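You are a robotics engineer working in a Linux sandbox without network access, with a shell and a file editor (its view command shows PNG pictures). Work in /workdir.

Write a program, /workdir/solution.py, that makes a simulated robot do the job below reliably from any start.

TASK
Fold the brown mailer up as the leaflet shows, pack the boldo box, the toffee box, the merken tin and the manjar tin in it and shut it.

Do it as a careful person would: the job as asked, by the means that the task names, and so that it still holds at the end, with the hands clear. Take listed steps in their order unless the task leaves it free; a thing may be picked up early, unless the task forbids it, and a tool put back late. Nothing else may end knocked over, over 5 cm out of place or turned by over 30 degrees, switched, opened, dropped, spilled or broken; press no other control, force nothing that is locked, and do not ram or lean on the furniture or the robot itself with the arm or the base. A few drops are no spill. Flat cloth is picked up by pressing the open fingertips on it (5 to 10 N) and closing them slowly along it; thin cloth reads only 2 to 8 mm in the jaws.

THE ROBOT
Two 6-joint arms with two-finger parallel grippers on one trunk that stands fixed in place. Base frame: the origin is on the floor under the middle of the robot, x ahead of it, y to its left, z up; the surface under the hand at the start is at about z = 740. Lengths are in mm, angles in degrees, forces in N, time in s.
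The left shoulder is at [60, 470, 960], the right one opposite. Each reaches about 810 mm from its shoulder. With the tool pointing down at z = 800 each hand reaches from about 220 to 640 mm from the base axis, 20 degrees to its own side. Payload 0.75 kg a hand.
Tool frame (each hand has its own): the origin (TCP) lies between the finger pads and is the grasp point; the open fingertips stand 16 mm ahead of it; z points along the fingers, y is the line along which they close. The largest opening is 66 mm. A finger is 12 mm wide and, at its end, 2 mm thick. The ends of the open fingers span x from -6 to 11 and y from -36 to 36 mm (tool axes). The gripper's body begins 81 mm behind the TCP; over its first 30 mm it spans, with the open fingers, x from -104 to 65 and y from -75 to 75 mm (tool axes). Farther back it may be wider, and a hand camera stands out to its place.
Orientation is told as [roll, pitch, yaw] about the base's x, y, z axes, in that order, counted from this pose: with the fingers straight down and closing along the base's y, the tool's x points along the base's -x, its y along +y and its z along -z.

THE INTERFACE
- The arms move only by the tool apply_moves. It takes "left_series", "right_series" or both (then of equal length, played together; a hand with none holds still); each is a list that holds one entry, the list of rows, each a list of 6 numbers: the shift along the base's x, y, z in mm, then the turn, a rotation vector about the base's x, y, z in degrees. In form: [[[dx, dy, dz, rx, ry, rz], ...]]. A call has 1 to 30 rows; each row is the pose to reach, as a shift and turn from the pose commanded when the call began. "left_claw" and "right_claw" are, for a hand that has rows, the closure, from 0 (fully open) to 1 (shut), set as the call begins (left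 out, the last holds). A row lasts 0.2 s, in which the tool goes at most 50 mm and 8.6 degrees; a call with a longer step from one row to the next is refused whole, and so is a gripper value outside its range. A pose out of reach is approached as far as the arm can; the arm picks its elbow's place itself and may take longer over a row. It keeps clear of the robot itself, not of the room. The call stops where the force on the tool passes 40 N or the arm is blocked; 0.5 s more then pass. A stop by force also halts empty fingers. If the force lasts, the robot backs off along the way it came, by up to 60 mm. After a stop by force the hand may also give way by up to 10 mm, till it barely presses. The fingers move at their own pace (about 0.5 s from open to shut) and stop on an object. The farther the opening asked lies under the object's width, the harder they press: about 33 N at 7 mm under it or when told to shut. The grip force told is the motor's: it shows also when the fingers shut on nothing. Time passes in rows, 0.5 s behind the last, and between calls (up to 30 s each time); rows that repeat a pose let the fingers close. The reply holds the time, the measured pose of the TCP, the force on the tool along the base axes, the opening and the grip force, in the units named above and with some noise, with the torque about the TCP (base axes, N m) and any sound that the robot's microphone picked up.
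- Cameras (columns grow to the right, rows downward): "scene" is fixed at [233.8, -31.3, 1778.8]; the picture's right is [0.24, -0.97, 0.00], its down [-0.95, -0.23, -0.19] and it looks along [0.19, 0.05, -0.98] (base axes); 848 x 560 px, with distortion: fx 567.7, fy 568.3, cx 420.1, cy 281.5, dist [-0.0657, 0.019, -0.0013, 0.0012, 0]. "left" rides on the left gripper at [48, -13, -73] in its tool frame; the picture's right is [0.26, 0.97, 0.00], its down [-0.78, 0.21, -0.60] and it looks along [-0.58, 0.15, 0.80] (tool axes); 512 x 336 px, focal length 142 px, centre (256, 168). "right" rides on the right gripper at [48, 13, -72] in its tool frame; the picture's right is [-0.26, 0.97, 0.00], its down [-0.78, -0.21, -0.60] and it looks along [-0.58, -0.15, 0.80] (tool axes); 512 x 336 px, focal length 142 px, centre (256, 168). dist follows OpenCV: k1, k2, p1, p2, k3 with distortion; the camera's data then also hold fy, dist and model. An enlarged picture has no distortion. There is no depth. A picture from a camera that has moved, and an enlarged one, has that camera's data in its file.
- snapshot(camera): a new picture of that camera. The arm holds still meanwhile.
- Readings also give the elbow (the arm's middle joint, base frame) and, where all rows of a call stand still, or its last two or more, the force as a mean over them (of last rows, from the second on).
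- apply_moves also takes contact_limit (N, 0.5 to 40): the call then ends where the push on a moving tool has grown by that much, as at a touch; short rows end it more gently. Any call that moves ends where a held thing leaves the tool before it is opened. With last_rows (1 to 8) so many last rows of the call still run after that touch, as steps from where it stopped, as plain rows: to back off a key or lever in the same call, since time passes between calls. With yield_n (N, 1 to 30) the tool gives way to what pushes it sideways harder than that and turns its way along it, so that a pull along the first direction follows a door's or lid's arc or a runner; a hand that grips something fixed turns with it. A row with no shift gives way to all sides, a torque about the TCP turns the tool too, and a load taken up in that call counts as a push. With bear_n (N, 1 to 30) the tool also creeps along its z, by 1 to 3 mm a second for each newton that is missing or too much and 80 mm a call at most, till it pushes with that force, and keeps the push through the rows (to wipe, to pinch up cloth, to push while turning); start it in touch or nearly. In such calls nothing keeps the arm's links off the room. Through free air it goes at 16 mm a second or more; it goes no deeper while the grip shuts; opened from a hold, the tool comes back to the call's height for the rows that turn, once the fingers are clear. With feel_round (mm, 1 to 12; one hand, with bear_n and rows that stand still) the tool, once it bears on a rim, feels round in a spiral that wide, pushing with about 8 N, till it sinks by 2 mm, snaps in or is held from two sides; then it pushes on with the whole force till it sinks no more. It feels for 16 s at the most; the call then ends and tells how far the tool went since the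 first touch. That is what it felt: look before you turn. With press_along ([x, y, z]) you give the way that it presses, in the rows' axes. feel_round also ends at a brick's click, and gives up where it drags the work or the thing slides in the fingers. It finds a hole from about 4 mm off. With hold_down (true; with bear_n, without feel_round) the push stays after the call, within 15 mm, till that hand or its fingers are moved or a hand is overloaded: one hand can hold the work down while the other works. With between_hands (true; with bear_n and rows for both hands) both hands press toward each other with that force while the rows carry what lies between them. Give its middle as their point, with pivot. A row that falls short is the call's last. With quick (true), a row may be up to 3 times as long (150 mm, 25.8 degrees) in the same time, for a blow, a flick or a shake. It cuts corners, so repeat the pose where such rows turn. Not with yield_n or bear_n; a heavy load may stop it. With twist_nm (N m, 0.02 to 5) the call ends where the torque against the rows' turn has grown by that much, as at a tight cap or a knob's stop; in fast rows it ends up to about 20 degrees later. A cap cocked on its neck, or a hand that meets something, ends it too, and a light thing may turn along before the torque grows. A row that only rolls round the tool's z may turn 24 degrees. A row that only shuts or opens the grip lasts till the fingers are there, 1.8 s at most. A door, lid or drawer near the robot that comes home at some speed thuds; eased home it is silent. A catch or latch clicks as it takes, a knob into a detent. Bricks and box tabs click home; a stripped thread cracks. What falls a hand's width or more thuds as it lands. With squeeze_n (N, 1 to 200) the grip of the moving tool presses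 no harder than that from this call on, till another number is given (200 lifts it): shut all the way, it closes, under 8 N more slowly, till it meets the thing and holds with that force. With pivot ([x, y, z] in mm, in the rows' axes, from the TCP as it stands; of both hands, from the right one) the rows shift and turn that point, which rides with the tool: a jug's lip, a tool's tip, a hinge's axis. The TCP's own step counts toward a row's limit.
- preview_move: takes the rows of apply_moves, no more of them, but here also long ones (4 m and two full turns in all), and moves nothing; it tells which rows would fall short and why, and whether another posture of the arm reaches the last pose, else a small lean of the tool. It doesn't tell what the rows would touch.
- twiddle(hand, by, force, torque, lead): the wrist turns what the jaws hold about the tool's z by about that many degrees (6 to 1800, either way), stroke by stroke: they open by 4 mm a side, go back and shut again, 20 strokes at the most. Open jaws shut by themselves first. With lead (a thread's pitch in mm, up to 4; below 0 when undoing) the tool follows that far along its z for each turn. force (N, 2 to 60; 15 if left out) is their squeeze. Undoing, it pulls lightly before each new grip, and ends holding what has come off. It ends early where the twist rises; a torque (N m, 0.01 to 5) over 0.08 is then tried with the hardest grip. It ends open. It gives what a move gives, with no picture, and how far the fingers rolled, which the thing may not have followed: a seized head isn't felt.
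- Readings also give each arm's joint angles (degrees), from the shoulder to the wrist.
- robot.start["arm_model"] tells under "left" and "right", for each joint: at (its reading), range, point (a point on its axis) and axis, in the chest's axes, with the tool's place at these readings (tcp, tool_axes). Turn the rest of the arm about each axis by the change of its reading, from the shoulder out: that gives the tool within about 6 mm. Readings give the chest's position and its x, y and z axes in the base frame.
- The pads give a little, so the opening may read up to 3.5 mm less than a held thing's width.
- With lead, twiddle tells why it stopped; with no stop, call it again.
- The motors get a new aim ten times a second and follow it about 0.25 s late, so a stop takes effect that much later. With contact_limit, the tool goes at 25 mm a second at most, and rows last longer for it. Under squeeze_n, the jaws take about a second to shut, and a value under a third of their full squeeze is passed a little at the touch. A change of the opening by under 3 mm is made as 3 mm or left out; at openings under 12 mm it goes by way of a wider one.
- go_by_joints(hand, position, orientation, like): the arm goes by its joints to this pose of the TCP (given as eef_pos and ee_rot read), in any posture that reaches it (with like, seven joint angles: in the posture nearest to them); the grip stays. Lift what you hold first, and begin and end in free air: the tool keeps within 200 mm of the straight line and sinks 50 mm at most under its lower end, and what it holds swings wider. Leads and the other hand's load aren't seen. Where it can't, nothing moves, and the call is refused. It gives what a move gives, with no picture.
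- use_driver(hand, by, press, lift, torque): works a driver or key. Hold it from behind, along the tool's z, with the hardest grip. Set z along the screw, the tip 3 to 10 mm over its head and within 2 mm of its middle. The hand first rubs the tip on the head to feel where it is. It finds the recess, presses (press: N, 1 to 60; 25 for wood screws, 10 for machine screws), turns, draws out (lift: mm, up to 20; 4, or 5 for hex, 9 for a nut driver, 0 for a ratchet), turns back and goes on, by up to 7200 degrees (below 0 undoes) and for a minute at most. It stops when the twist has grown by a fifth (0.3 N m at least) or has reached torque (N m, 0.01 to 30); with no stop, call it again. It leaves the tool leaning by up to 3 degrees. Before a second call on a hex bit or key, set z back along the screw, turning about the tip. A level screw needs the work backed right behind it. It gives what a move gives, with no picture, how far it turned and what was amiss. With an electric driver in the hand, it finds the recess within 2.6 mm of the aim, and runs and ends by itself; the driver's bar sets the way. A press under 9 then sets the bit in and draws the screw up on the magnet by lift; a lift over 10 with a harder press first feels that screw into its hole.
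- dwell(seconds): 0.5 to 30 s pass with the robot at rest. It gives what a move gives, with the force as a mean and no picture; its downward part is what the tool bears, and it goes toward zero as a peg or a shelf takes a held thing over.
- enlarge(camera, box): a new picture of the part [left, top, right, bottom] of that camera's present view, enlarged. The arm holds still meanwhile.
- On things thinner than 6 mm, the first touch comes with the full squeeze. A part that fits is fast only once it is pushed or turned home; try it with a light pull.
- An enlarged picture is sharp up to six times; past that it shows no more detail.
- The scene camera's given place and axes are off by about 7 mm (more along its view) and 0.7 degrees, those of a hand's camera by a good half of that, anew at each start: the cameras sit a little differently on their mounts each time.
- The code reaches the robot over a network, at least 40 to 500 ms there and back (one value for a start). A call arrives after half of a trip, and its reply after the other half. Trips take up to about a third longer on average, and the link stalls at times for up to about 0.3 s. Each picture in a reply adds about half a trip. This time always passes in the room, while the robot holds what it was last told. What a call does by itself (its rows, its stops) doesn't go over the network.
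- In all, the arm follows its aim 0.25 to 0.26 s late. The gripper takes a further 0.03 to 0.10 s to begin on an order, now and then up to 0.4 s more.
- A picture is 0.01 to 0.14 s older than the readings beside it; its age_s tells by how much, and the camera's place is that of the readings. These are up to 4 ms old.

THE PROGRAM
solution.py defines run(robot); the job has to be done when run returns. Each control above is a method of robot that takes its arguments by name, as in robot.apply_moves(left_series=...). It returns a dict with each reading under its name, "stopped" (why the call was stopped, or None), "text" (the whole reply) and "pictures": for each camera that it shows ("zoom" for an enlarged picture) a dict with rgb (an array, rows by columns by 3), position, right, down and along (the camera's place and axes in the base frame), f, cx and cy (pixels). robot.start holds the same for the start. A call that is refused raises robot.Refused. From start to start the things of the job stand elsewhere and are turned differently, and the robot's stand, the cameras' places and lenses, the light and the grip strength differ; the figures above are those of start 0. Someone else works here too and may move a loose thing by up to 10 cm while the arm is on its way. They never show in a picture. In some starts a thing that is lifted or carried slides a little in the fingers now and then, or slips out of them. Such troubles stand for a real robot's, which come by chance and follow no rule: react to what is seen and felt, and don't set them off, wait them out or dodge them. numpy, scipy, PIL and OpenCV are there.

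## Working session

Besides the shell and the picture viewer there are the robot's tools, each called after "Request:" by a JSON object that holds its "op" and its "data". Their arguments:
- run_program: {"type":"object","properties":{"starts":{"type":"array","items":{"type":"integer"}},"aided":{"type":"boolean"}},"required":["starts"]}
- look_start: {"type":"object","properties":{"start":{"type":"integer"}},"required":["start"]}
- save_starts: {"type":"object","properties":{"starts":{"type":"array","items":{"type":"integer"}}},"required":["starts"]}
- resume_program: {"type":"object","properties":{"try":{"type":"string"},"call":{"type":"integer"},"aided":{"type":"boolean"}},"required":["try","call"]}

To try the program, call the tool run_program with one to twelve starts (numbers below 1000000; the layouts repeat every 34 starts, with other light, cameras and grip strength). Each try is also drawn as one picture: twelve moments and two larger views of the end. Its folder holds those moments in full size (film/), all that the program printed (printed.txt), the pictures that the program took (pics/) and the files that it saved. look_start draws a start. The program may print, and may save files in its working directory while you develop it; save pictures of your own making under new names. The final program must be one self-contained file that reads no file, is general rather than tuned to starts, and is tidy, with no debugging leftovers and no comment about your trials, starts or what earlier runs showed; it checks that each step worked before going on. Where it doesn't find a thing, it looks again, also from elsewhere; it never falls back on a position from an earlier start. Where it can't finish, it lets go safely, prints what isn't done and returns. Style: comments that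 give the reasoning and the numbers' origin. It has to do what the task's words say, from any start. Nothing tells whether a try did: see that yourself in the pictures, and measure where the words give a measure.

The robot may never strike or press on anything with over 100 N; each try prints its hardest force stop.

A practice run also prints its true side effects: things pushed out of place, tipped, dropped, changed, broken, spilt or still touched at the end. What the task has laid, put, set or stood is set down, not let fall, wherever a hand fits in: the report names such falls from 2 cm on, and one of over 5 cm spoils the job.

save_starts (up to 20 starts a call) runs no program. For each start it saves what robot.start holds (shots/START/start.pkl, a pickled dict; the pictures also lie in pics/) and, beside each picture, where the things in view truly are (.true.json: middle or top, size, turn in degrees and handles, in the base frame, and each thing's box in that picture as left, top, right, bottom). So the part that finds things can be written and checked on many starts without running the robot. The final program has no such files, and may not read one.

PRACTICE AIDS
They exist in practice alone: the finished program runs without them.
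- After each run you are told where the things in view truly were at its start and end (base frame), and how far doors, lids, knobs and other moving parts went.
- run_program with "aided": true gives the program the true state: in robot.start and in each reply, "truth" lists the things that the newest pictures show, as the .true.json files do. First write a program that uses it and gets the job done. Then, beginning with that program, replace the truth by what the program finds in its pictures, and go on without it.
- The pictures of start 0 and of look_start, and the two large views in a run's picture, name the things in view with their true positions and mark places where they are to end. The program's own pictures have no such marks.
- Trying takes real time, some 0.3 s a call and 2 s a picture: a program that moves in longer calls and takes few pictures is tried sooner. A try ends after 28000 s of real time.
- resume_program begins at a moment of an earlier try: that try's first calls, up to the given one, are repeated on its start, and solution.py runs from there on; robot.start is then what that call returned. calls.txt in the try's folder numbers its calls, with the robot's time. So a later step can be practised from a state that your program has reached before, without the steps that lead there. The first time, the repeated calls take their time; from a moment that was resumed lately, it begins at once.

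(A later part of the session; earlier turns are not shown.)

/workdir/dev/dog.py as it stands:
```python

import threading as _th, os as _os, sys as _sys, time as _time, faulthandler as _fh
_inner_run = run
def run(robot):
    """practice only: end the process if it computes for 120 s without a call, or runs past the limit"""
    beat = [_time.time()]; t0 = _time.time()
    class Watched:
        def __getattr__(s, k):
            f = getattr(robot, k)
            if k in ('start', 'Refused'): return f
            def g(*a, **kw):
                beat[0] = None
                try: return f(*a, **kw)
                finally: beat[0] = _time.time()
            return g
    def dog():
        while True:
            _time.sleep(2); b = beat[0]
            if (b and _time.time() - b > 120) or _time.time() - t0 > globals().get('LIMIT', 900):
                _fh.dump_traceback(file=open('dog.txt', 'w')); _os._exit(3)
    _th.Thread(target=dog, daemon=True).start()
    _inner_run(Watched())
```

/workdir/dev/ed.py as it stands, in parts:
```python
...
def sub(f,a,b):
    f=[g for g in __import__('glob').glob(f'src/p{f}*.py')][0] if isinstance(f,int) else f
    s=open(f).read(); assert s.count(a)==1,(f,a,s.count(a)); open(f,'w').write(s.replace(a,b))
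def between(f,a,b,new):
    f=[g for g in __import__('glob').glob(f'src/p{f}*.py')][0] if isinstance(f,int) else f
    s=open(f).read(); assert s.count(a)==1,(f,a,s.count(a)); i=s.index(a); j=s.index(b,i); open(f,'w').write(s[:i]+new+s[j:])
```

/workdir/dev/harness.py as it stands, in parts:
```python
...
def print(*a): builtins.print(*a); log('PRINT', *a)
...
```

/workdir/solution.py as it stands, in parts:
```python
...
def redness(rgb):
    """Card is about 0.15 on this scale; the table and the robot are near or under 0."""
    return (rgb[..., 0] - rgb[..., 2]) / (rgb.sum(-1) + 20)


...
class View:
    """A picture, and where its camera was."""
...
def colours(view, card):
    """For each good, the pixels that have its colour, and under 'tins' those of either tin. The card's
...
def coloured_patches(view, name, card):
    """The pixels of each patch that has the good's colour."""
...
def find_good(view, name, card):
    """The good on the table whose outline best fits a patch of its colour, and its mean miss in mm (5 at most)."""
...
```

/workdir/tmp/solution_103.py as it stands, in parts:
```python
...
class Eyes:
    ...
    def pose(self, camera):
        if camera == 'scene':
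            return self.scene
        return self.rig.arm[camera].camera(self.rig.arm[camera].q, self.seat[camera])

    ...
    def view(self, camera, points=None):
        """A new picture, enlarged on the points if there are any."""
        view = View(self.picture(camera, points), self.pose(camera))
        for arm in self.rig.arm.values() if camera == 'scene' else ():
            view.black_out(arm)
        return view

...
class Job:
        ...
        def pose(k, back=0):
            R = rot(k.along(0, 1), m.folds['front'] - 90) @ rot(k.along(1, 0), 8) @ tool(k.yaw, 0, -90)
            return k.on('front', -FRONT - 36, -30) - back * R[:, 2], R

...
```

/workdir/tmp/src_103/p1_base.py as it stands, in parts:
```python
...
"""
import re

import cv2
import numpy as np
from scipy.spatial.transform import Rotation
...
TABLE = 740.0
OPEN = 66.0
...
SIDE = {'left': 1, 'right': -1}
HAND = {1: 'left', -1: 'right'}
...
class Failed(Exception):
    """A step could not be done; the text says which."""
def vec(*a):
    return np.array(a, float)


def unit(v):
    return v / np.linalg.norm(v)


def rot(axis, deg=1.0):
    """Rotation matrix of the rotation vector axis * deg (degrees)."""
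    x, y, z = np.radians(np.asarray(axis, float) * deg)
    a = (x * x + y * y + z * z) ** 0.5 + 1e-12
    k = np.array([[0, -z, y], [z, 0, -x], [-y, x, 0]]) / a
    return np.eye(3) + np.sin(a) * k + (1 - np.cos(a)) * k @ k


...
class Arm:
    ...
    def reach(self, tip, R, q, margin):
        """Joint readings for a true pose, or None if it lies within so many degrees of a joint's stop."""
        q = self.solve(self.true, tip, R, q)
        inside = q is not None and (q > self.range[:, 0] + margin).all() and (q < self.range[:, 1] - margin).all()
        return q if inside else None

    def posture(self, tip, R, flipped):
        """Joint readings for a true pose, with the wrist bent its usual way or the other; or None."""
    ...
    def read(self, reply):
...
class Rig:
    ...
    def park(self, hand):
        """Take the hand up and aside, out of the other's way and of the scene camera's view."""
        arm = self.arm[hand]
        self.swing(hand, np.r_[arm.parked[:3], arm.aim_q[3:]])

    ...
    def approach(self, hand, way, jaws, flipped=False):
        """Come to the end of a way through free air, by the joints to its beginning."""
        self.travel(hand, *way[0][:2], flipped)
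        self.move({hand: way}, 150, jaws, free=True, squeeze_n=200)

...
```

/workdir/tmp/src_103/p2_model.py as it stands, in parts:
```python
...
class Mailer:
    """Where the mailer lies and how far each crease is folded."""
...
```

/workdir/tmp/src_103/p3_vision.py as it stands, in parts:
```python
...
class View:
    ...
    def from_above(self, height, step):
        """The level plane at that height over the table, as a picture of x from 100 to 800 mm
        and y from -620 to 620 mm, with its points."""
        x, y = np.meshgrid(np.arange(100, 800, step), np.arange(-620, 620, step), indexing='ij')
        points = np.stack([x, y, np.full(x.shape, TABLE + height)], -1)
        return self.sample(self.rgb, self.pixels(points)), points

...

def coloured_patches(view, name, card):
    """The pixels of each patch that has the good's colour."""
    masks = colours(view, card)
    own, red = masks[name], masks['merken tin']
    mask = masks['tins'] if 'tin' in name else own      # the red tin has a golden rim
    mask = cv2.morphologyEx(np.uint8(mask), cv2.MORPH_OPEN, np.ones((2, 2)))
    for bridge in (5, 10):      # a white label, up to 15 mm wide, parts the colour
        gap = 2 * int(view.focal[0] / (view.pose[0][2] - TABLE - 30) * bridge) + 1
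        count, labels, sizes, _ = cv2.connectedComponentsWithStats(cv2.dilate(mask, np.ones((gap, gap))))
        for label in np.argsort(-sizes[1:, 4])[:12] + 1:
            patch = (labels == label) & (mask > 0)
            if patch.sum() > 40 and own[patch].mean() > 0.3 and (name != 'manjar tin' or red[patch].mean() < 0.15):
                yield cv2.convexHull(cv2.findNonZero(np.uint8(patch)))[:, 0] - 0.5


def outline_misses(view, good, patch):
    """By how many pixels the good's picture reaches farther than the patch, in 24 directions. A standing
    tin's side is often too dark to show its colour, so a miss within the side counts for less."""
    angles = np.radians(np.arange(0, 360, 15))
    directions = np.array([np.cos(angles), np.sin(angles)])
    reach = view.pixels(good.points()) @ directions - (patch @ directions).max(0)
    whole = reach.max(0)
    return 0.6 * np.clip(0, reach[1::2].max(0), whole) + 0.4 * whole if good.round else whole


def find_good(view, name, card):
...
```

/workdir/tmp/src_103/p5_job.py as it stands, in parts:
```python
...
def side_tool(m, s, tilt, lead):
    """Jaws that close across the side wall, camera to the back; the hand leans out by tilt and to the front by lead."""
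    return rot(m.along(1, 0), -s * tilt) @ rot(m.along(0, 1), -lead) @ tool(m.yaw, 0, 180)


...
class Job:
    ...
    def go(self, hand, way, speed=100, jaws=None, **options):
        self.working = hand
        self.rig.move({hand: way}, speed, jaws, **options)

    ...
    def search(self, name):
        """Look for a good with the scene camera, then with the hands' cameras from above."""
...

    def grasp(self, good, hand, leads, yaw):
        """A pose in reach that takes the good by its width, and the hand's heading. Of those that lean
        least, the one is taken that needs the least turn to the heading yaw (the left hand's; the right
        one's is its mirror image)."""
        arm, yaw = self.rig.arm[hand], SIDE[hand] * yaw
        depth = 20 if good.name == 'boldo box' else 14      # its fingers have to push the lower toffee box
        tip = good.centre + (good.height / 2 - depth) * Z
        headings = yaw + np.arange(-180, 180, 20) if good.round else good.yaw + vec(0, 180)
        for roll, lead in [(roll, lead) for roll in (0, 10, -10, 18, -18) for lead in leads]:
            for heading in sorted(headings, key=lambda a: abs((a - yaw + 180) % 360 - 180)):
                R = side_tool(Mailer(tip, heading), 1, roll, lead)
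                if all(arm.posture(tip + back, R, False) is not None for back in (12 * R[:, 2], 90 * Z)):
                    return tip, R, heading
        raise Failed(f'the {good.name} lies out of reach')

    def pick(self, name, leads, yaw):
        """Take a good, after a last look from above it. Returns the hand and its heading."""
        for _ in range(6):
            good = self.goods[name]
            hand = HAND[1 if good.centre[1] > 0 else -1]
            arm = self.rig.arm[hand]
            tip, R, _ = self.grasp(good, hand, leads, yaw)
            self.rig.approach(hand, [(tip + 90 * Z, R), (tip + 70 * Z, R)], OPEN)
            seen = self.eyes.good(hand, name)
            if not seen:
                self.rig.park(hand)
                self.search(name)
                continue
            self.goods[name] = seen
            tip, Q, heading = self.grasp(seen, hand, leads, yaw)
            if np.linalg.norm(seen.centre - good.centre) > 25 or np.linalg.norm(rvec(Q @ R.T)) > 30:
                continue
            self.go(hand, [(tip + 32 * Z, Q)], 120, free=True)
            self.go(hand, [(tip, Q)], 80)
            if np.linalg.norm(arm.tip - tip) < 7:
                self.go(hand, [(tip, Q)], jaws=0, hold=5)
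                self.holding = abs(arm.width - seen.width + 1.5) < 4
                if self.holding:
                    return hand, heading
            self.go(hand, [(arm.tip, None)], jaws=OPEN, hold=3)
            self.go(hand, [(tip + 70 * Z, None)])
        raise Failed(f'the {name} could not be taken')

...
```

View /workdir/tmp/a.png

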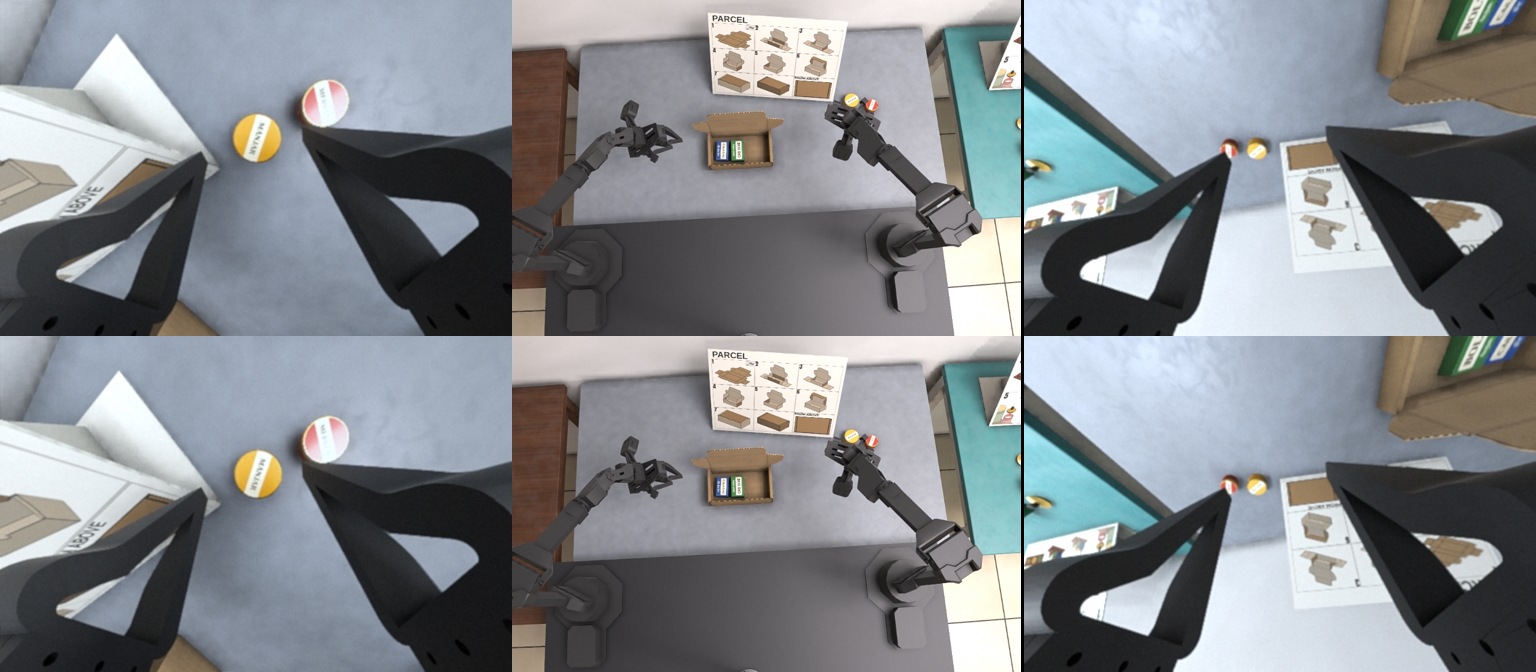

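View /workdir/tmp/end.png

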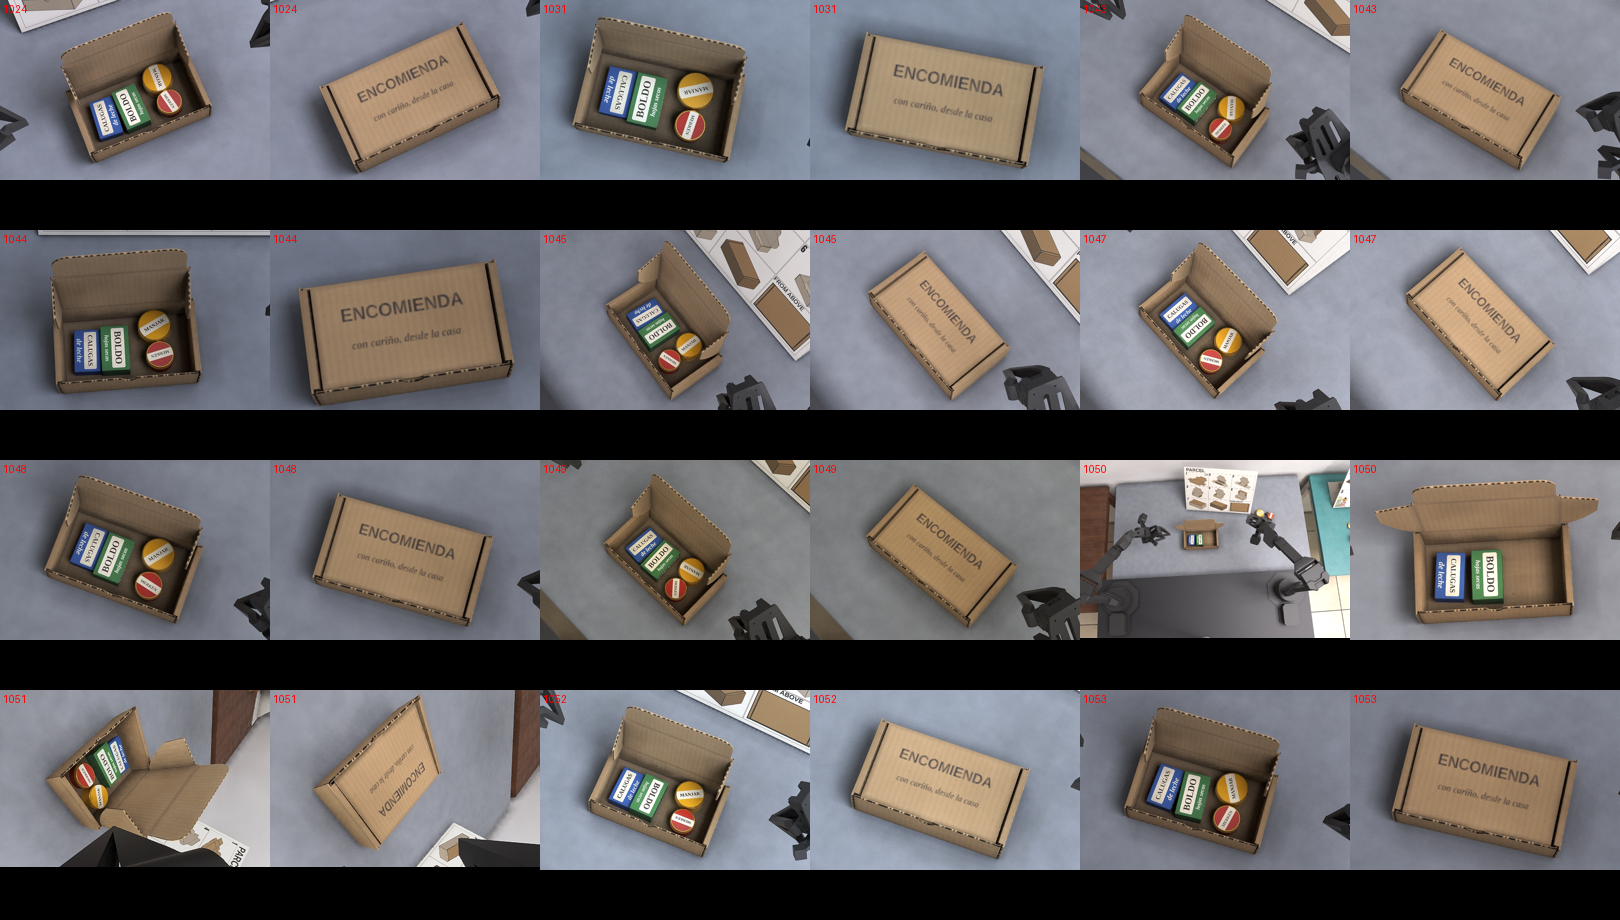

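```bash
cd /workdir; cat > dev/g1050.py <<'E'
import sys,json,glob
sys.path.insert(0,'/workdir')
import numpy as np, cv2
from PIL import Image
import importlib.util
spec=importlib.util.spec_from_file_location('S',sys.argv[1] if len(sys.argv)>1 else '/workdir/solution.py'); S=importlib.util.module_from_spec(spec); spec.loader.exec_module(S)
r='/workdir/runs/104_start1050/pics/'
def load(f):
    d=json.load(open(r+f+'.json')); d['rgb']=np.array(Image.open(r+f+'.png').convert('RGB')); return d
fs=sorted(glob.glob(r+'*_right.png'),key=lambda f:int(f.split('/')[-1].split('_')[0]))
cards=[]
for f in fs[:5]:
    v=S.View(load(f.split('/')[-1][:-4])); c=v.rgb[S.redness(v.rgb)>0.12]; cards.append(np.median(c,0))
card=np.median(cards,0); print('card',card)
tiles=[]
for f in ['744_right','751_right','754_right','760_right','765_right','1003_right','1009_right']:
    d=load(f); v=S.View(d)
    g,miss=S.find_good(v,'manjar tin',card); print(f,np.round(d['position']),None if g is None else np.round(g.centre),round(miss,2))
    m=S.colours(v,card); im=d['rgb'].copy()
    im2=(im*0.4).astype(np.uint8); im2[m['tins']]=(120,120,120); im2[m['manjar tin']]=(255,255,0); im2[m['merken tin']]=(255,0,0)
    for p in S.coloured_patches(v,'manjar tin',card): cv2.polylines(im2,[np.int32(p+0.5)],True,(0,255,0))
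    tiles.append(np.vstack([cv2.resize(a[50:220,180:400],None,fx=1.8,fy=1.8,interpolation=cv2.INTER_NEAREST) for a in (im,im2)]))
tiles.append(0*tiles[0])
Image.fromarray(np.vstack([np.hstack(tiles[:4]),np.hstack(tiles[4:])])).save('/workdir/tmp/a.png')
E
timeout 100 python3 dev/g1050.py; ls dev
```

```text
card [150.62212 125.61176  93.59077]
744_right [ 475. -388.  922.] [ 496. -381.  755.] 1.12
751_right [ 493. -395.  924.] [ 559. -398.  755.] 1.01
754_right [ 556. -411.  922.] None 5.0
760_right [ 355. -291. 1073.] [ 540. -391.  755.] 3.47
765_right [ 555. -407.  922.] None 5.0
1003_right [ 555. -409.  921.] None 5.0
1009_right [ 354. -291. 1073.] [ 542. -392.  755.] 3.15
_t.py
b.sh
bs.py
cal2.py
cal3.py
cal_off.py
caloff2.py
col.py
dog.py
dry.py
ed.py
endpics.py
fb.py
feas.py
fix.pkl
fric.pkl
g1050.py
gd.py
handpic.py
harness.py
hb.py
hid.py
ikpart.py
in1.py
inb.py
kin.py
l2.sh
lab.py
last.sh
lg.sh
lk.py
m1.py
mk.py
mont.py
off.py
old
ov.py
plan.py
rd.py
reachc.py
st.py
t1.py
t10.py
t11.py
t2.py
t3.py
t4.py
t5.py
t6.py
t7.py
t8.py
t9.py
truevsread.pkl
vis0.py
x0.py
x1.py
x2.py
x3.py
x4.py
x5.py
x6.py
x7.py
x8.py
```

View /workdir/tmp/a.png

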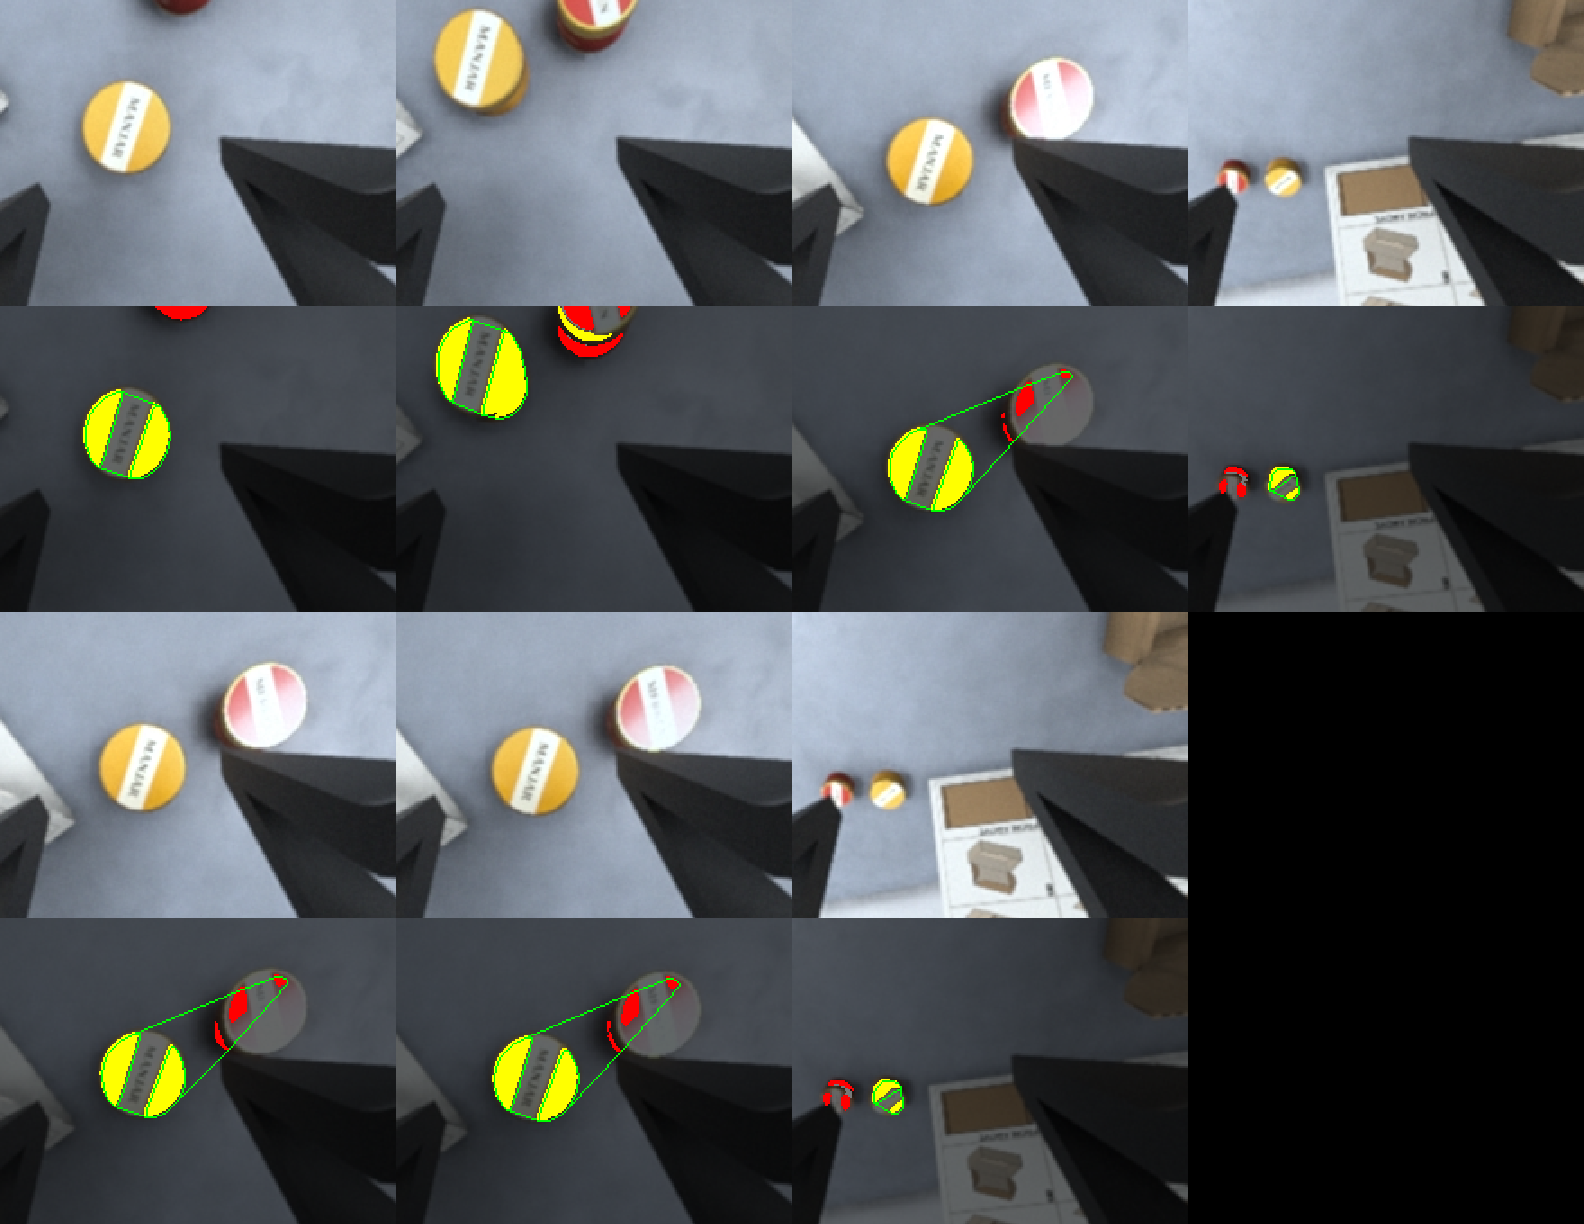

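```bash
cd /workdir/dev; cat ed.py; python3 - <<'E'
exec(open('/workdir/dev/ed.py').read())
import re
p='/workdir/src/p3_vision.py'; t=open(p).read()
a=t.index('def coloured_patches'); b=t.index('def outline_misses')
t=t[:a]+'''def coloured_patches(view, name, card):
    """The outlines of the patches that have the good's colour. A white label, up to 15 mm wide, parts the
    colour, so near patches are joined: all of them, and, since a neighbour may be as near, two at a time."""
    masks = colours(view, card)
    own, red = masks[name], masks['merken tin']
    scale = view.focal[0] / (view.pose[0][2] - TABLE - 30)       # pixels per mm

    def patches(mask, bridge):
        mask = cv2.morphologyEx(np.uint8(mask), cv2.MORPH_OPEN, np.ones((2, 2)))
        gap = 2 * int(scale * bridge) + 1
        _, labels, sizes, _ = cv2.connectedComponentsWithStats(cv2.dilate(mask, np.ones((gap, gap))))
        return [np.argwhere((labels == label) & (mask > 0)) for label in np.argsort(-sizes[1:, 4])[:12] + 1]

    def outline(patch):
        return cv2.convexHull(np.float32(patch[:, ::-1]))[:, 0] - 0.5

    whole = masks['tins'] if 'tin' in name else own      # the red tin has a golden rim
    pairs = [np.vstack(pair) for pair in combinations(patches(own, 0), 2)]
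    pairs = [pair for pair in pairs if len(pair) > 0.45 * cv2.contourArea(outline(pair))]      # a label covers 0.4 of a top
    for patch in patches(whole, 5) + patches(whole, 10) + pairs:
        if len(patch) > 40 and own[tuple(patch.T)].mean() > 0.3 and (name != 'manjar tin' or red[tuple(patch.T)].mean() < 0.15):
            yield outline(patch)


'''+t[b:]
open(p,'w').write(t)
p='/workdir/src/p1_base.py'; t=open(p).read()
t=t.replace("import re\n\n","import re\nfrom itertools import combinations\n\n",1)
open(p,'w').write(t)
E
cd /workdir; cat src/p*.py > tmp/new.py; timeout 100 python3 dev/g1050.py /workdir/tmp/new.py
cat > dev/greg.py <<'E'
"""old against new good finder on the saved snapshots"""
import sys,json,glob,time
import numpy as np, cv2
from PIL import Image
import importlib.util
from multiprocessing import Pool
def mod(p):
    spec=importlib.util.spec_from_file_location('S',p); S=importlib.util.module_from_spec(spec); spec.loader.exec_module(S); return S
O,N=mod('/workdir/tmp/solution_103.py'),mod('/workdir/tmp/new.py')
def load(f):
    d=json.load(open(f[:-4]+'.json')); d['rgb']=np.array(Image.open(f).convert('RGB')); return d
def job(r):
    cv2.setNumThreads(1); out=[]; n=0; t=[0,0]
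    for cam in ('left','right','scene'):
        fs=sorted(glob.glob(r+f'/pics/*_{cam}.png'),key=lambda f:int(f.split('/')[-1].split('_')[0]))
        if not fs: continue
        cs=[]
        for f in fs[:4]:
            v=O.View(load(f)); x=v.from_above(2,4)[0][25:115,80:-80]; red=O.redness(x); ok=(red>np.percentile(red,80))&(x.sum(2)>150)
            if ok.sum()>20: cs.append(np.median(x[ok],0))
        card=np.median(cs,0)
        for f in fs:
            d=load(f)
            if cam!='scene' and not (d['position'][2]<960 and int(f.split('/')[-1].split('_')[0])>38): continue
            for name in O.GOODS:
                t0=time.time(); a,ma=O.find_good(O.View(d),name,card); t1=time.time(); b,mb=N.find_good(N.View(d),name,card); t[0]+=t1-t0; t[1]+=time.time()-t1
                n+=ma<3.5
                if (ma<3.5)!=(mb<3.5) or (ma<3.5 and (np.linalg.norm(a.centre-b.centre)>1.5 or a.order!=b.order)):
                    out.append(f"{f[14:]} {name} old {None if a is None else (np.round(a.centre),a.order)} {ma:.1f} new {None if b is None else (np.round(b.centre),b.order)} {mb:.1f} cam {np.round(d['position'])}")
    return out,n,t
if __name__=='__main__':
    rs=[r for k in sys.argv[1:] for r in sorted(glob.glob(f'/workdir/runs/{k}*'))]
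    with Pool(4) as p: res=p.map(job,rs)
    for o,_,_ in res: print('\n'.join(o)) if o else 0
    print('found by old',sum(r[1] for r in res),'time',np.sum([r[2] for r in res],0))
E
nproc; OMP_NUM_THREADS=1 timeout 500 python3 dev/greg.py 103 104 | cut -c1-230
```

```text
import os; os.chdir('/workdir')
def sub(f,a,b):
    f=[g for g in __import__('glob').glob(f'src/p{f}*.py')][0] if isinstance(f,int) else f
    s=open(f).read(); assert s.count(a)==1,(f,a,s.count(a)); open(f,'w').write(s.replace(a,b))
def between(f,a,b,new):
    f=[g for g in __import__('glob').glob(f'src/p{f}*.py')][0] if isinstance(f,int) else f
    s=open(f).read(); assert s.count(a)==1,(f,a,s.count(a)); i=s.index(a); j=s.index(b,i); open(f,'w').write(s[:i]+new+s[j:])
card [150.62212 125.61176  93.59077]
744_right [ 475. -388.  922.] [ 496. -381.  755.] 1.12
751_right [ 493. -395.  924.] [ 559. -398.  755.] 1.01
754_right [ 556. -411.  922.] [ 559. -394.  755.] 0.97
760_right [ 355. -291. 1073.] [ 540. -391.  755.] 3.47
765_right [ 555. -407.  922.] [ 559. -393.  755.] 1.0
1003_right [ 555. -409.  921.] [ 559. -394.  755.] 0.96
1009_right [ 354. -291. 1073.] [ 542. -392.  755.] 3.15
2
103_start1041/pics/090_right.png boldo box old None 5.0 new (array([ 704., -599.,  755.]), (0, 1, 2)) 2.0 cam [ 392. -172.  920.]
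104_start1050/pics/754_right.png manjar tin old None 5.0 new (array([ 560., -394.,  755.]), (0, 1, 2)) 0.7 cam [ 556. -411.  922.]
104_start1050/pics/765_right.png manjar tin old None 5.0 new (array([ 559., -394.,  755.]), (0, 1, 2)) 0.7 cam [ 555. -407.  922.]
104_start1050/pics/776_right.png manjar tin old None 5.0 new (array([ 559., -394.,  755.]), (0, 1, 2)) 0.8 cam [ 555. -407.  922.]
104_start1050/pics/787_right.png manjar tin old (array([ 562., -392.,  755.]), (0, 1, 2)) 5.0 new (array([ 560., -393.,  755.]), (0, 1, 2)) 0.6 cam [ 556. -408.  922.]
104_start1050/pics/819_right.png manjar tin old None 5.0 new (array([ 559., -394.,  755.]), (0, 1, 2)) 0.8 cam [ 553. -408.  923.]
104_start1050/pics/830_right.png manjar tin old (array([ 584., -382.,  755.]), (0, 1, 2)) 4.9 new (array([ 559., -394.,  755.]), (0, 1, 2)) 0.7 cam [ 555. -408.  921.]
104_start1050/pics/841_right.png manjar tin old None 5.0 new (array([ 559., -393.,  755.]), (0, 1, 2)) 0.6 cam [ 554. -407.  922.]
104_start1050/pics/852_right.png manjar tin old (array([ 556., -393.,  755.]), (0, 1, 2)) 4.8 new (array([ 559., -394.,  755.]), (0, 1, 2)) 0.7 cam [ 555. -407.  922.]
104_start1050/pics/863_right.png manjar tin old None 5.0 new (array([ 559., -393.,  755.]), (0, 1, 2)) 0.7 cam [ 554. -408.  921.]
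104_start1050/pics/874_right.png manjar tin old None 5.0 new (array([ 560., -393.,  755.]), (0, 1, 2)) 0.7 cam [ 553. -409.  923.]
104_start1050/pics/889_right.png manjar tin old (array([ 559., -393.,  755.]), (0, 1, 2)) 4.1 new (array([ 559., -394.,  755.]), (0, 1, 2)) 0.7 cam [ 554. -408.  922.]
104_start1050/pics/900_right.png manjar tin old None 5.0 new (array([ 559., -393.,  755.]), (0, 1, 2)) 0.7 cam [ 554. -408.  923.]
104_start1050/pics/911_right.png manjar tin old None 5.0 new (array([ 559., -394.,  755.]), (0, 1, 2)) 0.6 cam [ 554. -409.  922.]
104_start1050/pics/922_right.png manjar tin old None 5.0 new (array([ 559., -394.,  755.]), (0, 1, 2)) 0.7 cam [ 554. -409.  920.]
104_start1050/pics/933_right.png manjar tin old None 5.0 new (array([ 559., -393.,  755.]), (0, 1, 2)) 0.6 cam [ 554. -409.  923.]
104_start1050/pics/944_right.png manjar tin old None 5.0 new (array([ 559., -394.,  755.]), (0, 1, 2)) 0.7 cam [ 554. -408.  922.]
104_start1050/pics/959_right.png manjar tin old None 5.0 new (array([ 559., -394.,  755.]), (0, 1, 2)) 0.7 cam [ 554. -407.  923.]
104_start1050/pics/970_right.png manjar tin old (array([ 582., -384.,  755.]), (0, 1, 2)) 5.0 new (array([ 559., -394.,  755.]), (0, 1, 2)) 0.7 cam [ 555. -408.  922.]
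104_start1050/pics/981_right.png manjar tin old None 5.0 new (array([ 559., -394.,  755.]), (0, 1, 2)) 0.7 cam [ 553. -407.  921.]
104_start1050/pics/992_right.png manjar tin old (array([ 584., -381.,  755.]), (0, 1, 2)) 5.0 new (array([ 559., -394.,  755.]), (0, 1, 2)) 0.6 cam [ 554. -407.  923.]
104_start1050/pics/1003_right.png manjar tin old None 5.0 new (array([ 559., -394.,  755.]), (0, 1, 2)) 0.7 cam [ 555. -409.  921.]
104_start1050/pics/1014_right.png manjar tin old None 5.0 new (array([ 559., -394.,  755.]), (0, 1, 2)) 0.6 cam [ 555. -408.  922.]
104_start1050/pics/756_scene.png merken tin old None 5.0 new (array([ 549., -461.,  755.]), (0, 1, 2)) 3.4 cam [  27.  -62. 2132.]
104_start1050/pics/767_scene.png merken tin old None 5.0 new (array([ 549., -461.,  755.]), (0, 1, 2)) 3.4 cam [  27.  -62. 2132.]
104_start1050/pics/778_scene.png merken tin old None 5.0 new (array([ 549., -462.,  755.]), (0, 1, 2)) 3.4 cam [  27.  -62. 2132.]
104_start1050/pics/789_scene.png merken tin old None 5.0 new (array([ 549., -461.,  755.]), (0, 1, 2)) 3.3 cam [  27.  -62. 2132.]
104_start1050/pics/821_scene.png merken tin old None 5.0 new (array([ 549., -461.,  755.]), (0, 1, 2)) 3.4 cam [  27.  -62. 2132.]
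104_start1050/pics/843_scene.png merken tin old None 5.0 new (array([ 549., -461.,  755.]), (0, 1, 2)) 3.4 cam [  27.  -62. 2132.]
104_start1050/pics/854_scene.png merken tin old None 5.0 new (array([ 548., -460.,  755.]), (0, 1, 2)) 3.3 cam [  27.  -62. 2132.]
104_start1050/pics/865_scene.png merken tin old None 5.0 new (array([ 549., -461.,  755.]), (0, 1, 2)) 3.4 cam [  27.  -62. 2132.]
104_start1050/pics/876_scene.png merken tin old None 5.0 new (array([ 549., -461.,  755.]), (0, 1, 2)) 3.3 cam [  27.  -62. 2132.]
104_start1050/pics/891_scene.png merken tin old None 5.0 new (array([ 549., -461.,  755.]), (0, 1, 2)) 3.4 cam [  27.  -62. 2132.]
104_start1050/pics/902_scene.png merken tin old None 5.0 new (array([ 548., -460.,  755.]), (0, 1, 2)) 3.3 cam [  27.  -62. 2132.]
104_start1050/pics/913_scene.png merken tin old None 5.0 new (array([ 549., -461.,  755.]), (0, 1, 2)) 3.4 cam [  27.  -62. 2132.]
104_start1050/pics/924_scene.png merken tin old None 5.0 new (array([ 549., -460.,  755.]), (0, 1, 2)) 3.4 cam [  27.  -62. 2132.]
104_start1050/pics/946_scene.png merken tin old None 5.0 new (array([ 549., -461.,  755.]), (0, 1, 2)) 3.4 cam [  27.  -62. 2132.]
104_start1050/pics/972_scene.png merken tin old None 5.0 new (array([ 549., -461.,  755.]), (0, 1, 2)) 3.4 cam [  27.  -62. 2132.]
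104_start1050/pics/983_scene.png merken tin old None 5.0 new (array([ 548., -460.,  755.]), (0, 1, 2)) 3.3 cam [  27.  -62. 2132.]
104_start1050/pics/994_scene.png merken tin old None 5.0 new (array([ 549., -461.,  755.]), (0, 1, 2)) 3.3 cam [  27.  -62. 2132.]
found by old 573 time [ 97.12578821 136.01392722]
```

```bash
cd /workdir/dev; python3 - <<'E'
exec(open('/workdir/dev/ed.py').read())
sub(3,'''colour, so near patches are joined: all of them, and, since a neighbour may be as near, two at a time."""''',
'''colour, so near patches are joined; a tin's also two at a time, since the other tin may be as near."""''')
sub(3,'''    whole = masks['tins'] if 'tin' in name else own      # the red tin has a golden rim
    pairs = [np.vstack(pair) for pair in combinations(patches(own, 0), 2)]
    pairs = [pair for pair in pairs if len(pair) > 0.45 * cv2.contourArea(outline(pair))]      # a label covers 0.4 of a top
    for patch in patches(whole, 5) + patches(whole, 10) + pairs:
''','''    whole, pairs = own, []
    if 'tin' in name:       # the red tin has a golden rim, and a label covers 0.4 of a tin's top
        whole, pairs = masks['tins'], map(np.vstack, combinations(patches(own, 0), 2))
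        pairs = [pair for pair in pairs if len(pair) > 0.45 * cv2.contourArea(outline(pair))]
    for patch in patches(whole, 5) + patches(whole, 10) + pairs:
''')
between(5,'''    def grasp(self, good, hand, leads, yaw):''','''            self.goods[name] = seen
''','''    def grasp(self, good, hand, leads, yaw):
        """A pose in reach that takes the good by its width, and the hand's heading. Of those that lean
        least, the one is taken that keeps the fingers 10 mm off the other goods and needs the least turn
        to the heading yaw (the left hand's; the right one's is its mirror image)."""
        arm, yaw = self.rig.arm[hand], SIDE[hand] * yaw
        depth = 20 if good.name == 'boldo box' else 14      # its fingers have to push the lower toffee box
        tip = good.centre + (good.height / 2 - depth) * Z
        others = [other for name, other in self.goods.items() if name not in (good.name, *self.eyes.packed)]

        def cost(heading):
            fingers = [good.centre + rot(Z, heading) @ (y * Y) for y in (-36, 36)]
            crowded = any(np.linalg.norm(end - other.centre) < other.length / 2 + 10 for end in fingers for other in others)
            return crowded, abs((heading - yaw + 180) % 360 - 180)

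        headings = sorted(yaw + np.arange(-180, 180, 20) if good.round else good.yaw + vec(0, 180), key=cost)
        for roll, lead in [(roll, lead) for roll in (0, 10, -10, 18, -18) for lead in leads]:
            for heading in headings:
                R = side_tool(Mailer(tip, heading), 1, roll, lead)
                if all(arm.posture(tip + back, R, False) is not None for back in (12 * R[:, 2], 90 * Z)):
                    return tip, R, heading
        raise Failed(f'the {good.name} lies out of reach')

    def look_down(self, hand, name):
        """The good that should lie under the hand, or None. Glare can wash its colour out, so the
        hand also looks from either side, where its fingers don't hide the place."""
        arm = self.rig.arm[hand]
        tip, R = arm.aim
        seen = self.eyes.good(hand, name)
        for aside in (-45, 45):
            place = tip + aside * unit(R[:, 0] * (1, 1, 0))
            if not seen and arm.reach(place, R, arm.aim_q, 4) is not None:
                self.go(hand, [(place, R)], free=True)
                seen = self.eyes.good(hand, name)
                self.go(hand, [(tip, R)], free=True)
        return seen

    def pick(self, name, leads, yaw):
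        """Take a good, after a last look from above it. Returns the hand and its heading."""
        for _ in range(6):
            good = self.goods[name]
            hand = HAND[1 if good.centre[1] > 0 else -1]
            arm = self.rig.arm[hand]
            tip, R, _ = self.grasp(good, hand, leads, yaw)
            self.rig.approach(hand, [(tip + 90 * Z, R), (tip + 70 * Z, R)], OPEN)
            seen = self.look_down(hand, name)
            if not seen:
                self.rig.park(hand)
                self.search(name)
                continue
''')
E
cd /workdir; cat src/p*.py > tmp/new.py; timeout 100 python3 dev/g1050.py /workdir/tmp/new.py | tail -4; cat dev/dry.py | head -80; cat dev/mk.py
```

```text
760_right [ 355. -291. 1073.] [ 540. -391.  755.] 3.47
765_right [ 555. -407.  922.] [ 559. -393.  755.] 1.0
1003_right [ 555. -409.  921.] [ 559. -394.  755.] 0.96
1009_right [ 354. -291. 1073.] [ 542. -392.  755.] 3.15
"""dry.py starts...: ../solution.py on a kinematic stand-in; catches exceptions, reach errors and near hits"""
import os,pickle,sys,json,collections
N=int(sys.argv[1]); os.makedirs(f'/workdir/tmp/dry{N}',exist_ok=True); os.chdir(f'/workdir/tmp/dry{N}')
G={'__name__':'sol','DRY':1}; exec(compile(open('/workdir/solution.py').read(),'solution.py','exec'),G); globals().update({k:G[k] for k in ('np','Rotation','rot','DOWN','TIP','HANDS','Z','Mailer','Good','GOODS')})
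O={}; exec(open('/workdir/dev/off.py').read(),O); HITS={}; LOW=[]; FULL=os.environ.get('FULL')
S=O['start'](N); T={t['name']:t for t in json.load(open(f'/workdir/shots/{N}/pics/000_scene.true.json'))['things']}
for k in range(N%34,200,34):
    if os.path.exists(f'/workdir/shots/{k}'): T={t['name']:t for t in json.load(open(f'/workdir/shots/{k}/pics/000_scene.true.json'))['things']}|T
def stack():
    f=sys._getframe(); out=[]
    while f: out.append(f); f=f.f_back
    return {f.f_code.co_name:f for f in out[::-1]}
def where():
    st=stack(); names=[k for k in st if hasattr(G['Job'],k) and k not in('go','until','fold','carry','insist')]
    return '/'.join(f'{k}' for k in names[-2:])+f':{st[names[-1]].f_lineno}'+('(swing)' if 'swing' in st else '')
def check(s,h,swing=False):
    job=G['JOB'][0]; a=s.arm[h]; tip,R=a.chain(s.q[h])[:2]; other=[k for k in HANDS if k!=h][0]; hits={}
    if job.mailer is None: return
    H={k:tip+p@R.T for k,p in O['hull'](s.w[h],h).items()}; P=np.vstack(list(H.values()))
    if 'prepare' not in stack() and 'pack' not in stack(): LOW.append(P[P[:,2]<790])
    d=np.maximum(P[:,0]-195,P[:,2]-853).min()
    if d<8:
        i=np.maximum(P[:,0]-195,P[:,2]-853).argmin(); hits['base']=d; hits['base x']=P[i,0]-195; hits['base z']=P[i,2]-853
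    for k,p in H.items():
        if not k.startswith('fing') and p[:,2].min()<746: hits[k+'/table']=p[:,2].min()-740
    held=stack().get('put_aside') or stack().get('pack'); held=held and held.f_locals['name']
    for n,g in job.goods.items():
        if n!=held and n not in PACKED:
            L=np.abs((P-g.centre)@rot(Z,g.yaw))-np.array([g.length,g.width,g.height])/2; d=np.linalg.norm(L.clip(0),axis=1).min()
            if d<8: hits[n]=d
    if held and 'carry' in stack():
        for n,g in job.goods.items():
            if n!=held and n not in PACKED and np.linalg.norm((g.centre-tip)[:2])<60 and tip[2]-job.goods[held].height+14<g.centre[2]+g.height/2+3: hits['load/'+n]=np.linalg.norm((g.centre-tip)[:2])
    t2,R2=s.arm[other].chain(s.q[other])[:2]
    if np.linalg.norm(t2-tip)<330:
        from scipy.spatial import cKDTree
        d=cKDTree(np.vstack([t2+p@R2.T for p in O['hull'](s.w[other],other).values()])).query(P)[0].min()
        if d<25: hits['hands']=d
    if swing or FULL:
        for c in filter(None,O['clear'](job.mailer,h,tip,R,s.w[h],lim=6).split(', ')):
            k,d=c.rsplit(' ',1)
            if swing or not k.startswith('fing'): hits[k]=int(d)
    for k,d in hits.items():
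        e=HITS.setdefault((where(),h[0]),{}); e[k]=min(e.get(k,99),int(d))
class Fake:
    n=0; rows=0; calls=collections.Counter()
    class Refused(Exception): pass
    def __init__(s):
        s.start=S; s.arm={h:G['Arm'](h,S) for h in HANDS}
        s.cmd={h:(a.command[0]-a.command[1]@TIP,a.command[1]) for h,a in s.arm.items()}; s.w={h:a.width for h,a in s.arm.items()}; s.q={h:a.q for h,a in s.arm.items()}
    def reply(s,kind,text=''):
        s.calls[kind]+=1; r={'text':text,'stopped':None,'pictures':dict(S['pictures'],zoom=S['pictures']['left'])}
        for h,a in s.arm.items():
            p,R=a.chain(s.q[h])[:2]; r[h+'_eef_pos']=p-R@TIP; r[h+'_ee_rot']=Rotation.from_matrix(R@DOWN.T).as_euler('xyz',degrees=True)
            r[h+'_joint angles']=np.insert(s.q[h],2,0); r[h+'_contact_force']=[0,0,0]; r[h+'_wrist_torque']=[0,0,0]; r[h+'_gripper_width']=s.w[h]; r[h+'_grip_force']=0
        return r
    def apply_moves(s,**k):
        st=stack()
        for h,a in s.arm.items():
            if h+'_series' not in k: continue
            p0,R0=s.cmd[h]; s.rows+=len(k[h+'_series'][0])
            if h+'_claw' in k: s.w[h]=66*(1-k[h+'_claw'])
            if 'pick' in st and s.w[h]<1: s.w[h]=G['JOB'][0].goods[st['pick'].f_locals['name']].width-1.5
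            if 'tilt_wall' in st and k.get('squeeze_n')==20: s.w[h]=51
            for row in np.array(k[h+'_series'][0]):
                p,R=p0+row[:3],rot(row[3:])@R0; q=a.solve(a.chain,p+R@TIP,R,s.q[h])
                if q is None: print('no ik',where(),h,p); continue
                if np.abs(q-s.q[h]).max()>25: HITS.setdefault((where(),h[0]),{})['fast joints']=int(np.abs(q-s.q[h]).max())
                s.q[h]=q; s.n+=1
                if s.n%3==0: check(s,h)
            s.cmd[h]=(p,R); check(s,h)
        return s.reply('move','heard: click' if 'latch' in st else '')
    def go_by_joints(s,hand,position,orientation,like):
        q0=s.q[hand]
        for k in np.linspace(0,1,7)[1:]: s.q[hand]=q0+k*(np.delete(like,2)-q0); check(s,hand,True)
        s.q[hand]=np.delete(like,2); s.cmd[hand]=(np.array(position),Rotation.from_euler('xyz',orientation,degrees=True).as_matrix()@DOWN); return s.reply('swing')
    def __getattr__(s,k): return lambda *a,**kw: s.reply(k)
A=G['Arm']; A.PRIOR=A.PRIOR*0; A.command_for=lambda a,q,strain,drag,o=None: a.chain(q)[:2]; A.calibrate=lambda a,s: 0
t=T['brown mailer']; G['find_blank']=lambda v: (setattr(v,'card',np.ones(3)),Mailer((*t['centre'][:2],740),t['yaw']+90))[1]
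G['place_camera']=lambda v,b,d: (setattr(v,'card',np.ones(3)),(v.pose,200))[1]; G['read_mailer']=lambda v,b,e: (b.but(e),1)
"""mk.py [key=value ...] [resume=RUN:mark]: builds ../solution.py with the harness"""
import sys,glob,pickle,base64,os
os.chdir('/workdir/dev')
opt=dict(TRUST='False',SNAP='()',STOP='None',LIMIT='2400'); opt.update(a.split('=',1) for a in sys.argv[1:])
res='None'
if 'resume' in opt:
    run,name=opt.pop('resume').split(':'); d=glob.glob(f'../runs/{run}*')[0]; M=pickle.load(open(d+'/marks.pkl','rb')); name=[k for k in M if name in k][0]
    n,b=M[name]; res=repr((n,base64.b64encode(b),name)); print('resume',os.path.basename(d),'call',n,name)
extra=open(opt.pop('with')).read() if 'with' in opt else ''
parts=[open(f).read() for f in sorted(glob.glob('../src/p*.py'))]+[''.join(f'{k} = {v}\n' for k,v in opt.items())+f'RESUME = {res}\n',open('harness.py').read(),extra,open('dog.py').read()]
src='\n'.join(parts); compile(src,'solution.py','exec'); open('../solution.py','w').write(src)
```

```bash
cd /workdir/dev; sed -n '80,$p' dry.py; python3 mk.py TRUST=True LIMIT=4000; for n in 30 9; do timeout 250 python3 dry.py $n 2>&1 | tail -25 | cut -c1-200 & done; wait
```

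```text
G['place_camera']=lambda v,b,d: (setattr(v,'card',np.ones(3)),(v.pose,200))[1]; G['read_mailer']=lambda v,b,e: (b.but(e),1)
PACKED=[]; _pack=G['Job'].pack; G['Job'].pack=lambda j,name: (_pack(j,name),PACKED.append(name)); G['areas_inside']=lambda *a: {n:999*(n in PACKED) for n in GOODS}
def fg(view,name,card,floor=0):
    g=G['JOB'][0].goods.get(name); t=T.get(name,{'centre':(450,300*(1 if 'box' in name else -1),755),'yaw':0}); return g or Good(name,t['centre'],t['yaw']),0
G['find_good']=fg
f=Fake(); G['_inner_run'](f)
L=open('log.txt').read().split('\n')
if any('Traceback' in l for l in L): print('\n'.join(L[-8:]))
print(N,dict(f.calls),'rows',f.rows)
for (w,h),d in HITS.items(): print('  ',w,h,d)
pickle.dump(np.vstack(LOW) if LOW else 0,open('low.pkl','wb'))
The mailer is folded, packed and shut.
30 {'swing': 291, 'snapshot': 40, 'enlarge': 90, 'move': 331, 'dwell': 17} rows 2033
   raise_wall/tilt_wall:1425 l {'base': -3, 'base x': -6, 'base z': -3, 'rail/table': 4}
   raise_wall/tilt_wall:1429 l {'base': -3, 'base x': -6, 'base z': -3}
   end_wall/raise_wall:1457 l {'base': -3, 'base x': -6, 'base z': -3, 'rail/table': -2}
   end_wall/raise_wall:1459 l {'base': 7, 'base x': 7, 'base z': 3, 'rail/table': -2}
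   end_wall/raise_wall:1449 l {'base': 0, 'base x': 0, 'base z': 0}
   end_wall/raise_wall:1450 l {'base': 0, 'base x': 0, 'base z': -29}
   end_wall/raise_wall:1451 l {'base': 6, 'base x': 6, 'base z': -40}
   push_ear/sweep:1469 r {'base': 5, 'base x': 5, 'base z': -2}
   bend_tuck:1666 l {'base': -7, 'base x': -40, 'base z': -7}
The mailer is folded, packed and shut.
9 {'swing': 291, 'snapshot': 40, 'enlarge': 90, 'move': 333, 'dwell': 17} rows 2056
   raise_wall/tilt_wall:1425 l {'base': -3, 'base x': -6, 'base z': -3, 'rail/table': 4}
   end_wall/raise_wall:1457 l {'base': -3, 'base x': -6, 'base z': -3, 'rail/table': -2}
   end_wall/raise_wall:1459 l {'base': -3, 'base x': -6, 'base z': -3, 'rail/table': 3}
   raise_wall/tilt_wall:1429 l {'rail/table': 4}
   end_wall/raise_wall:1449 l {'base': 0, 'base x': 0, 'base z': 0}
   end_wall/raise_wall:1450 l {'base': -1, 'base x': -1, 'base z': -29}
   end_wall/raise_wall:1451 l {'base': 4, 'base x': 4, 'base z': -34}
   push_ear/sweep:1469 r {'base': 5, 'base x': 5, 'base z': 2}
   bend_tuck:1666 l {'base': -5, 'base x': -40, 'base z': -5}
   bend_tuck:1668 l {'base': -4, 'base x': -40, 'base z': -4}
```

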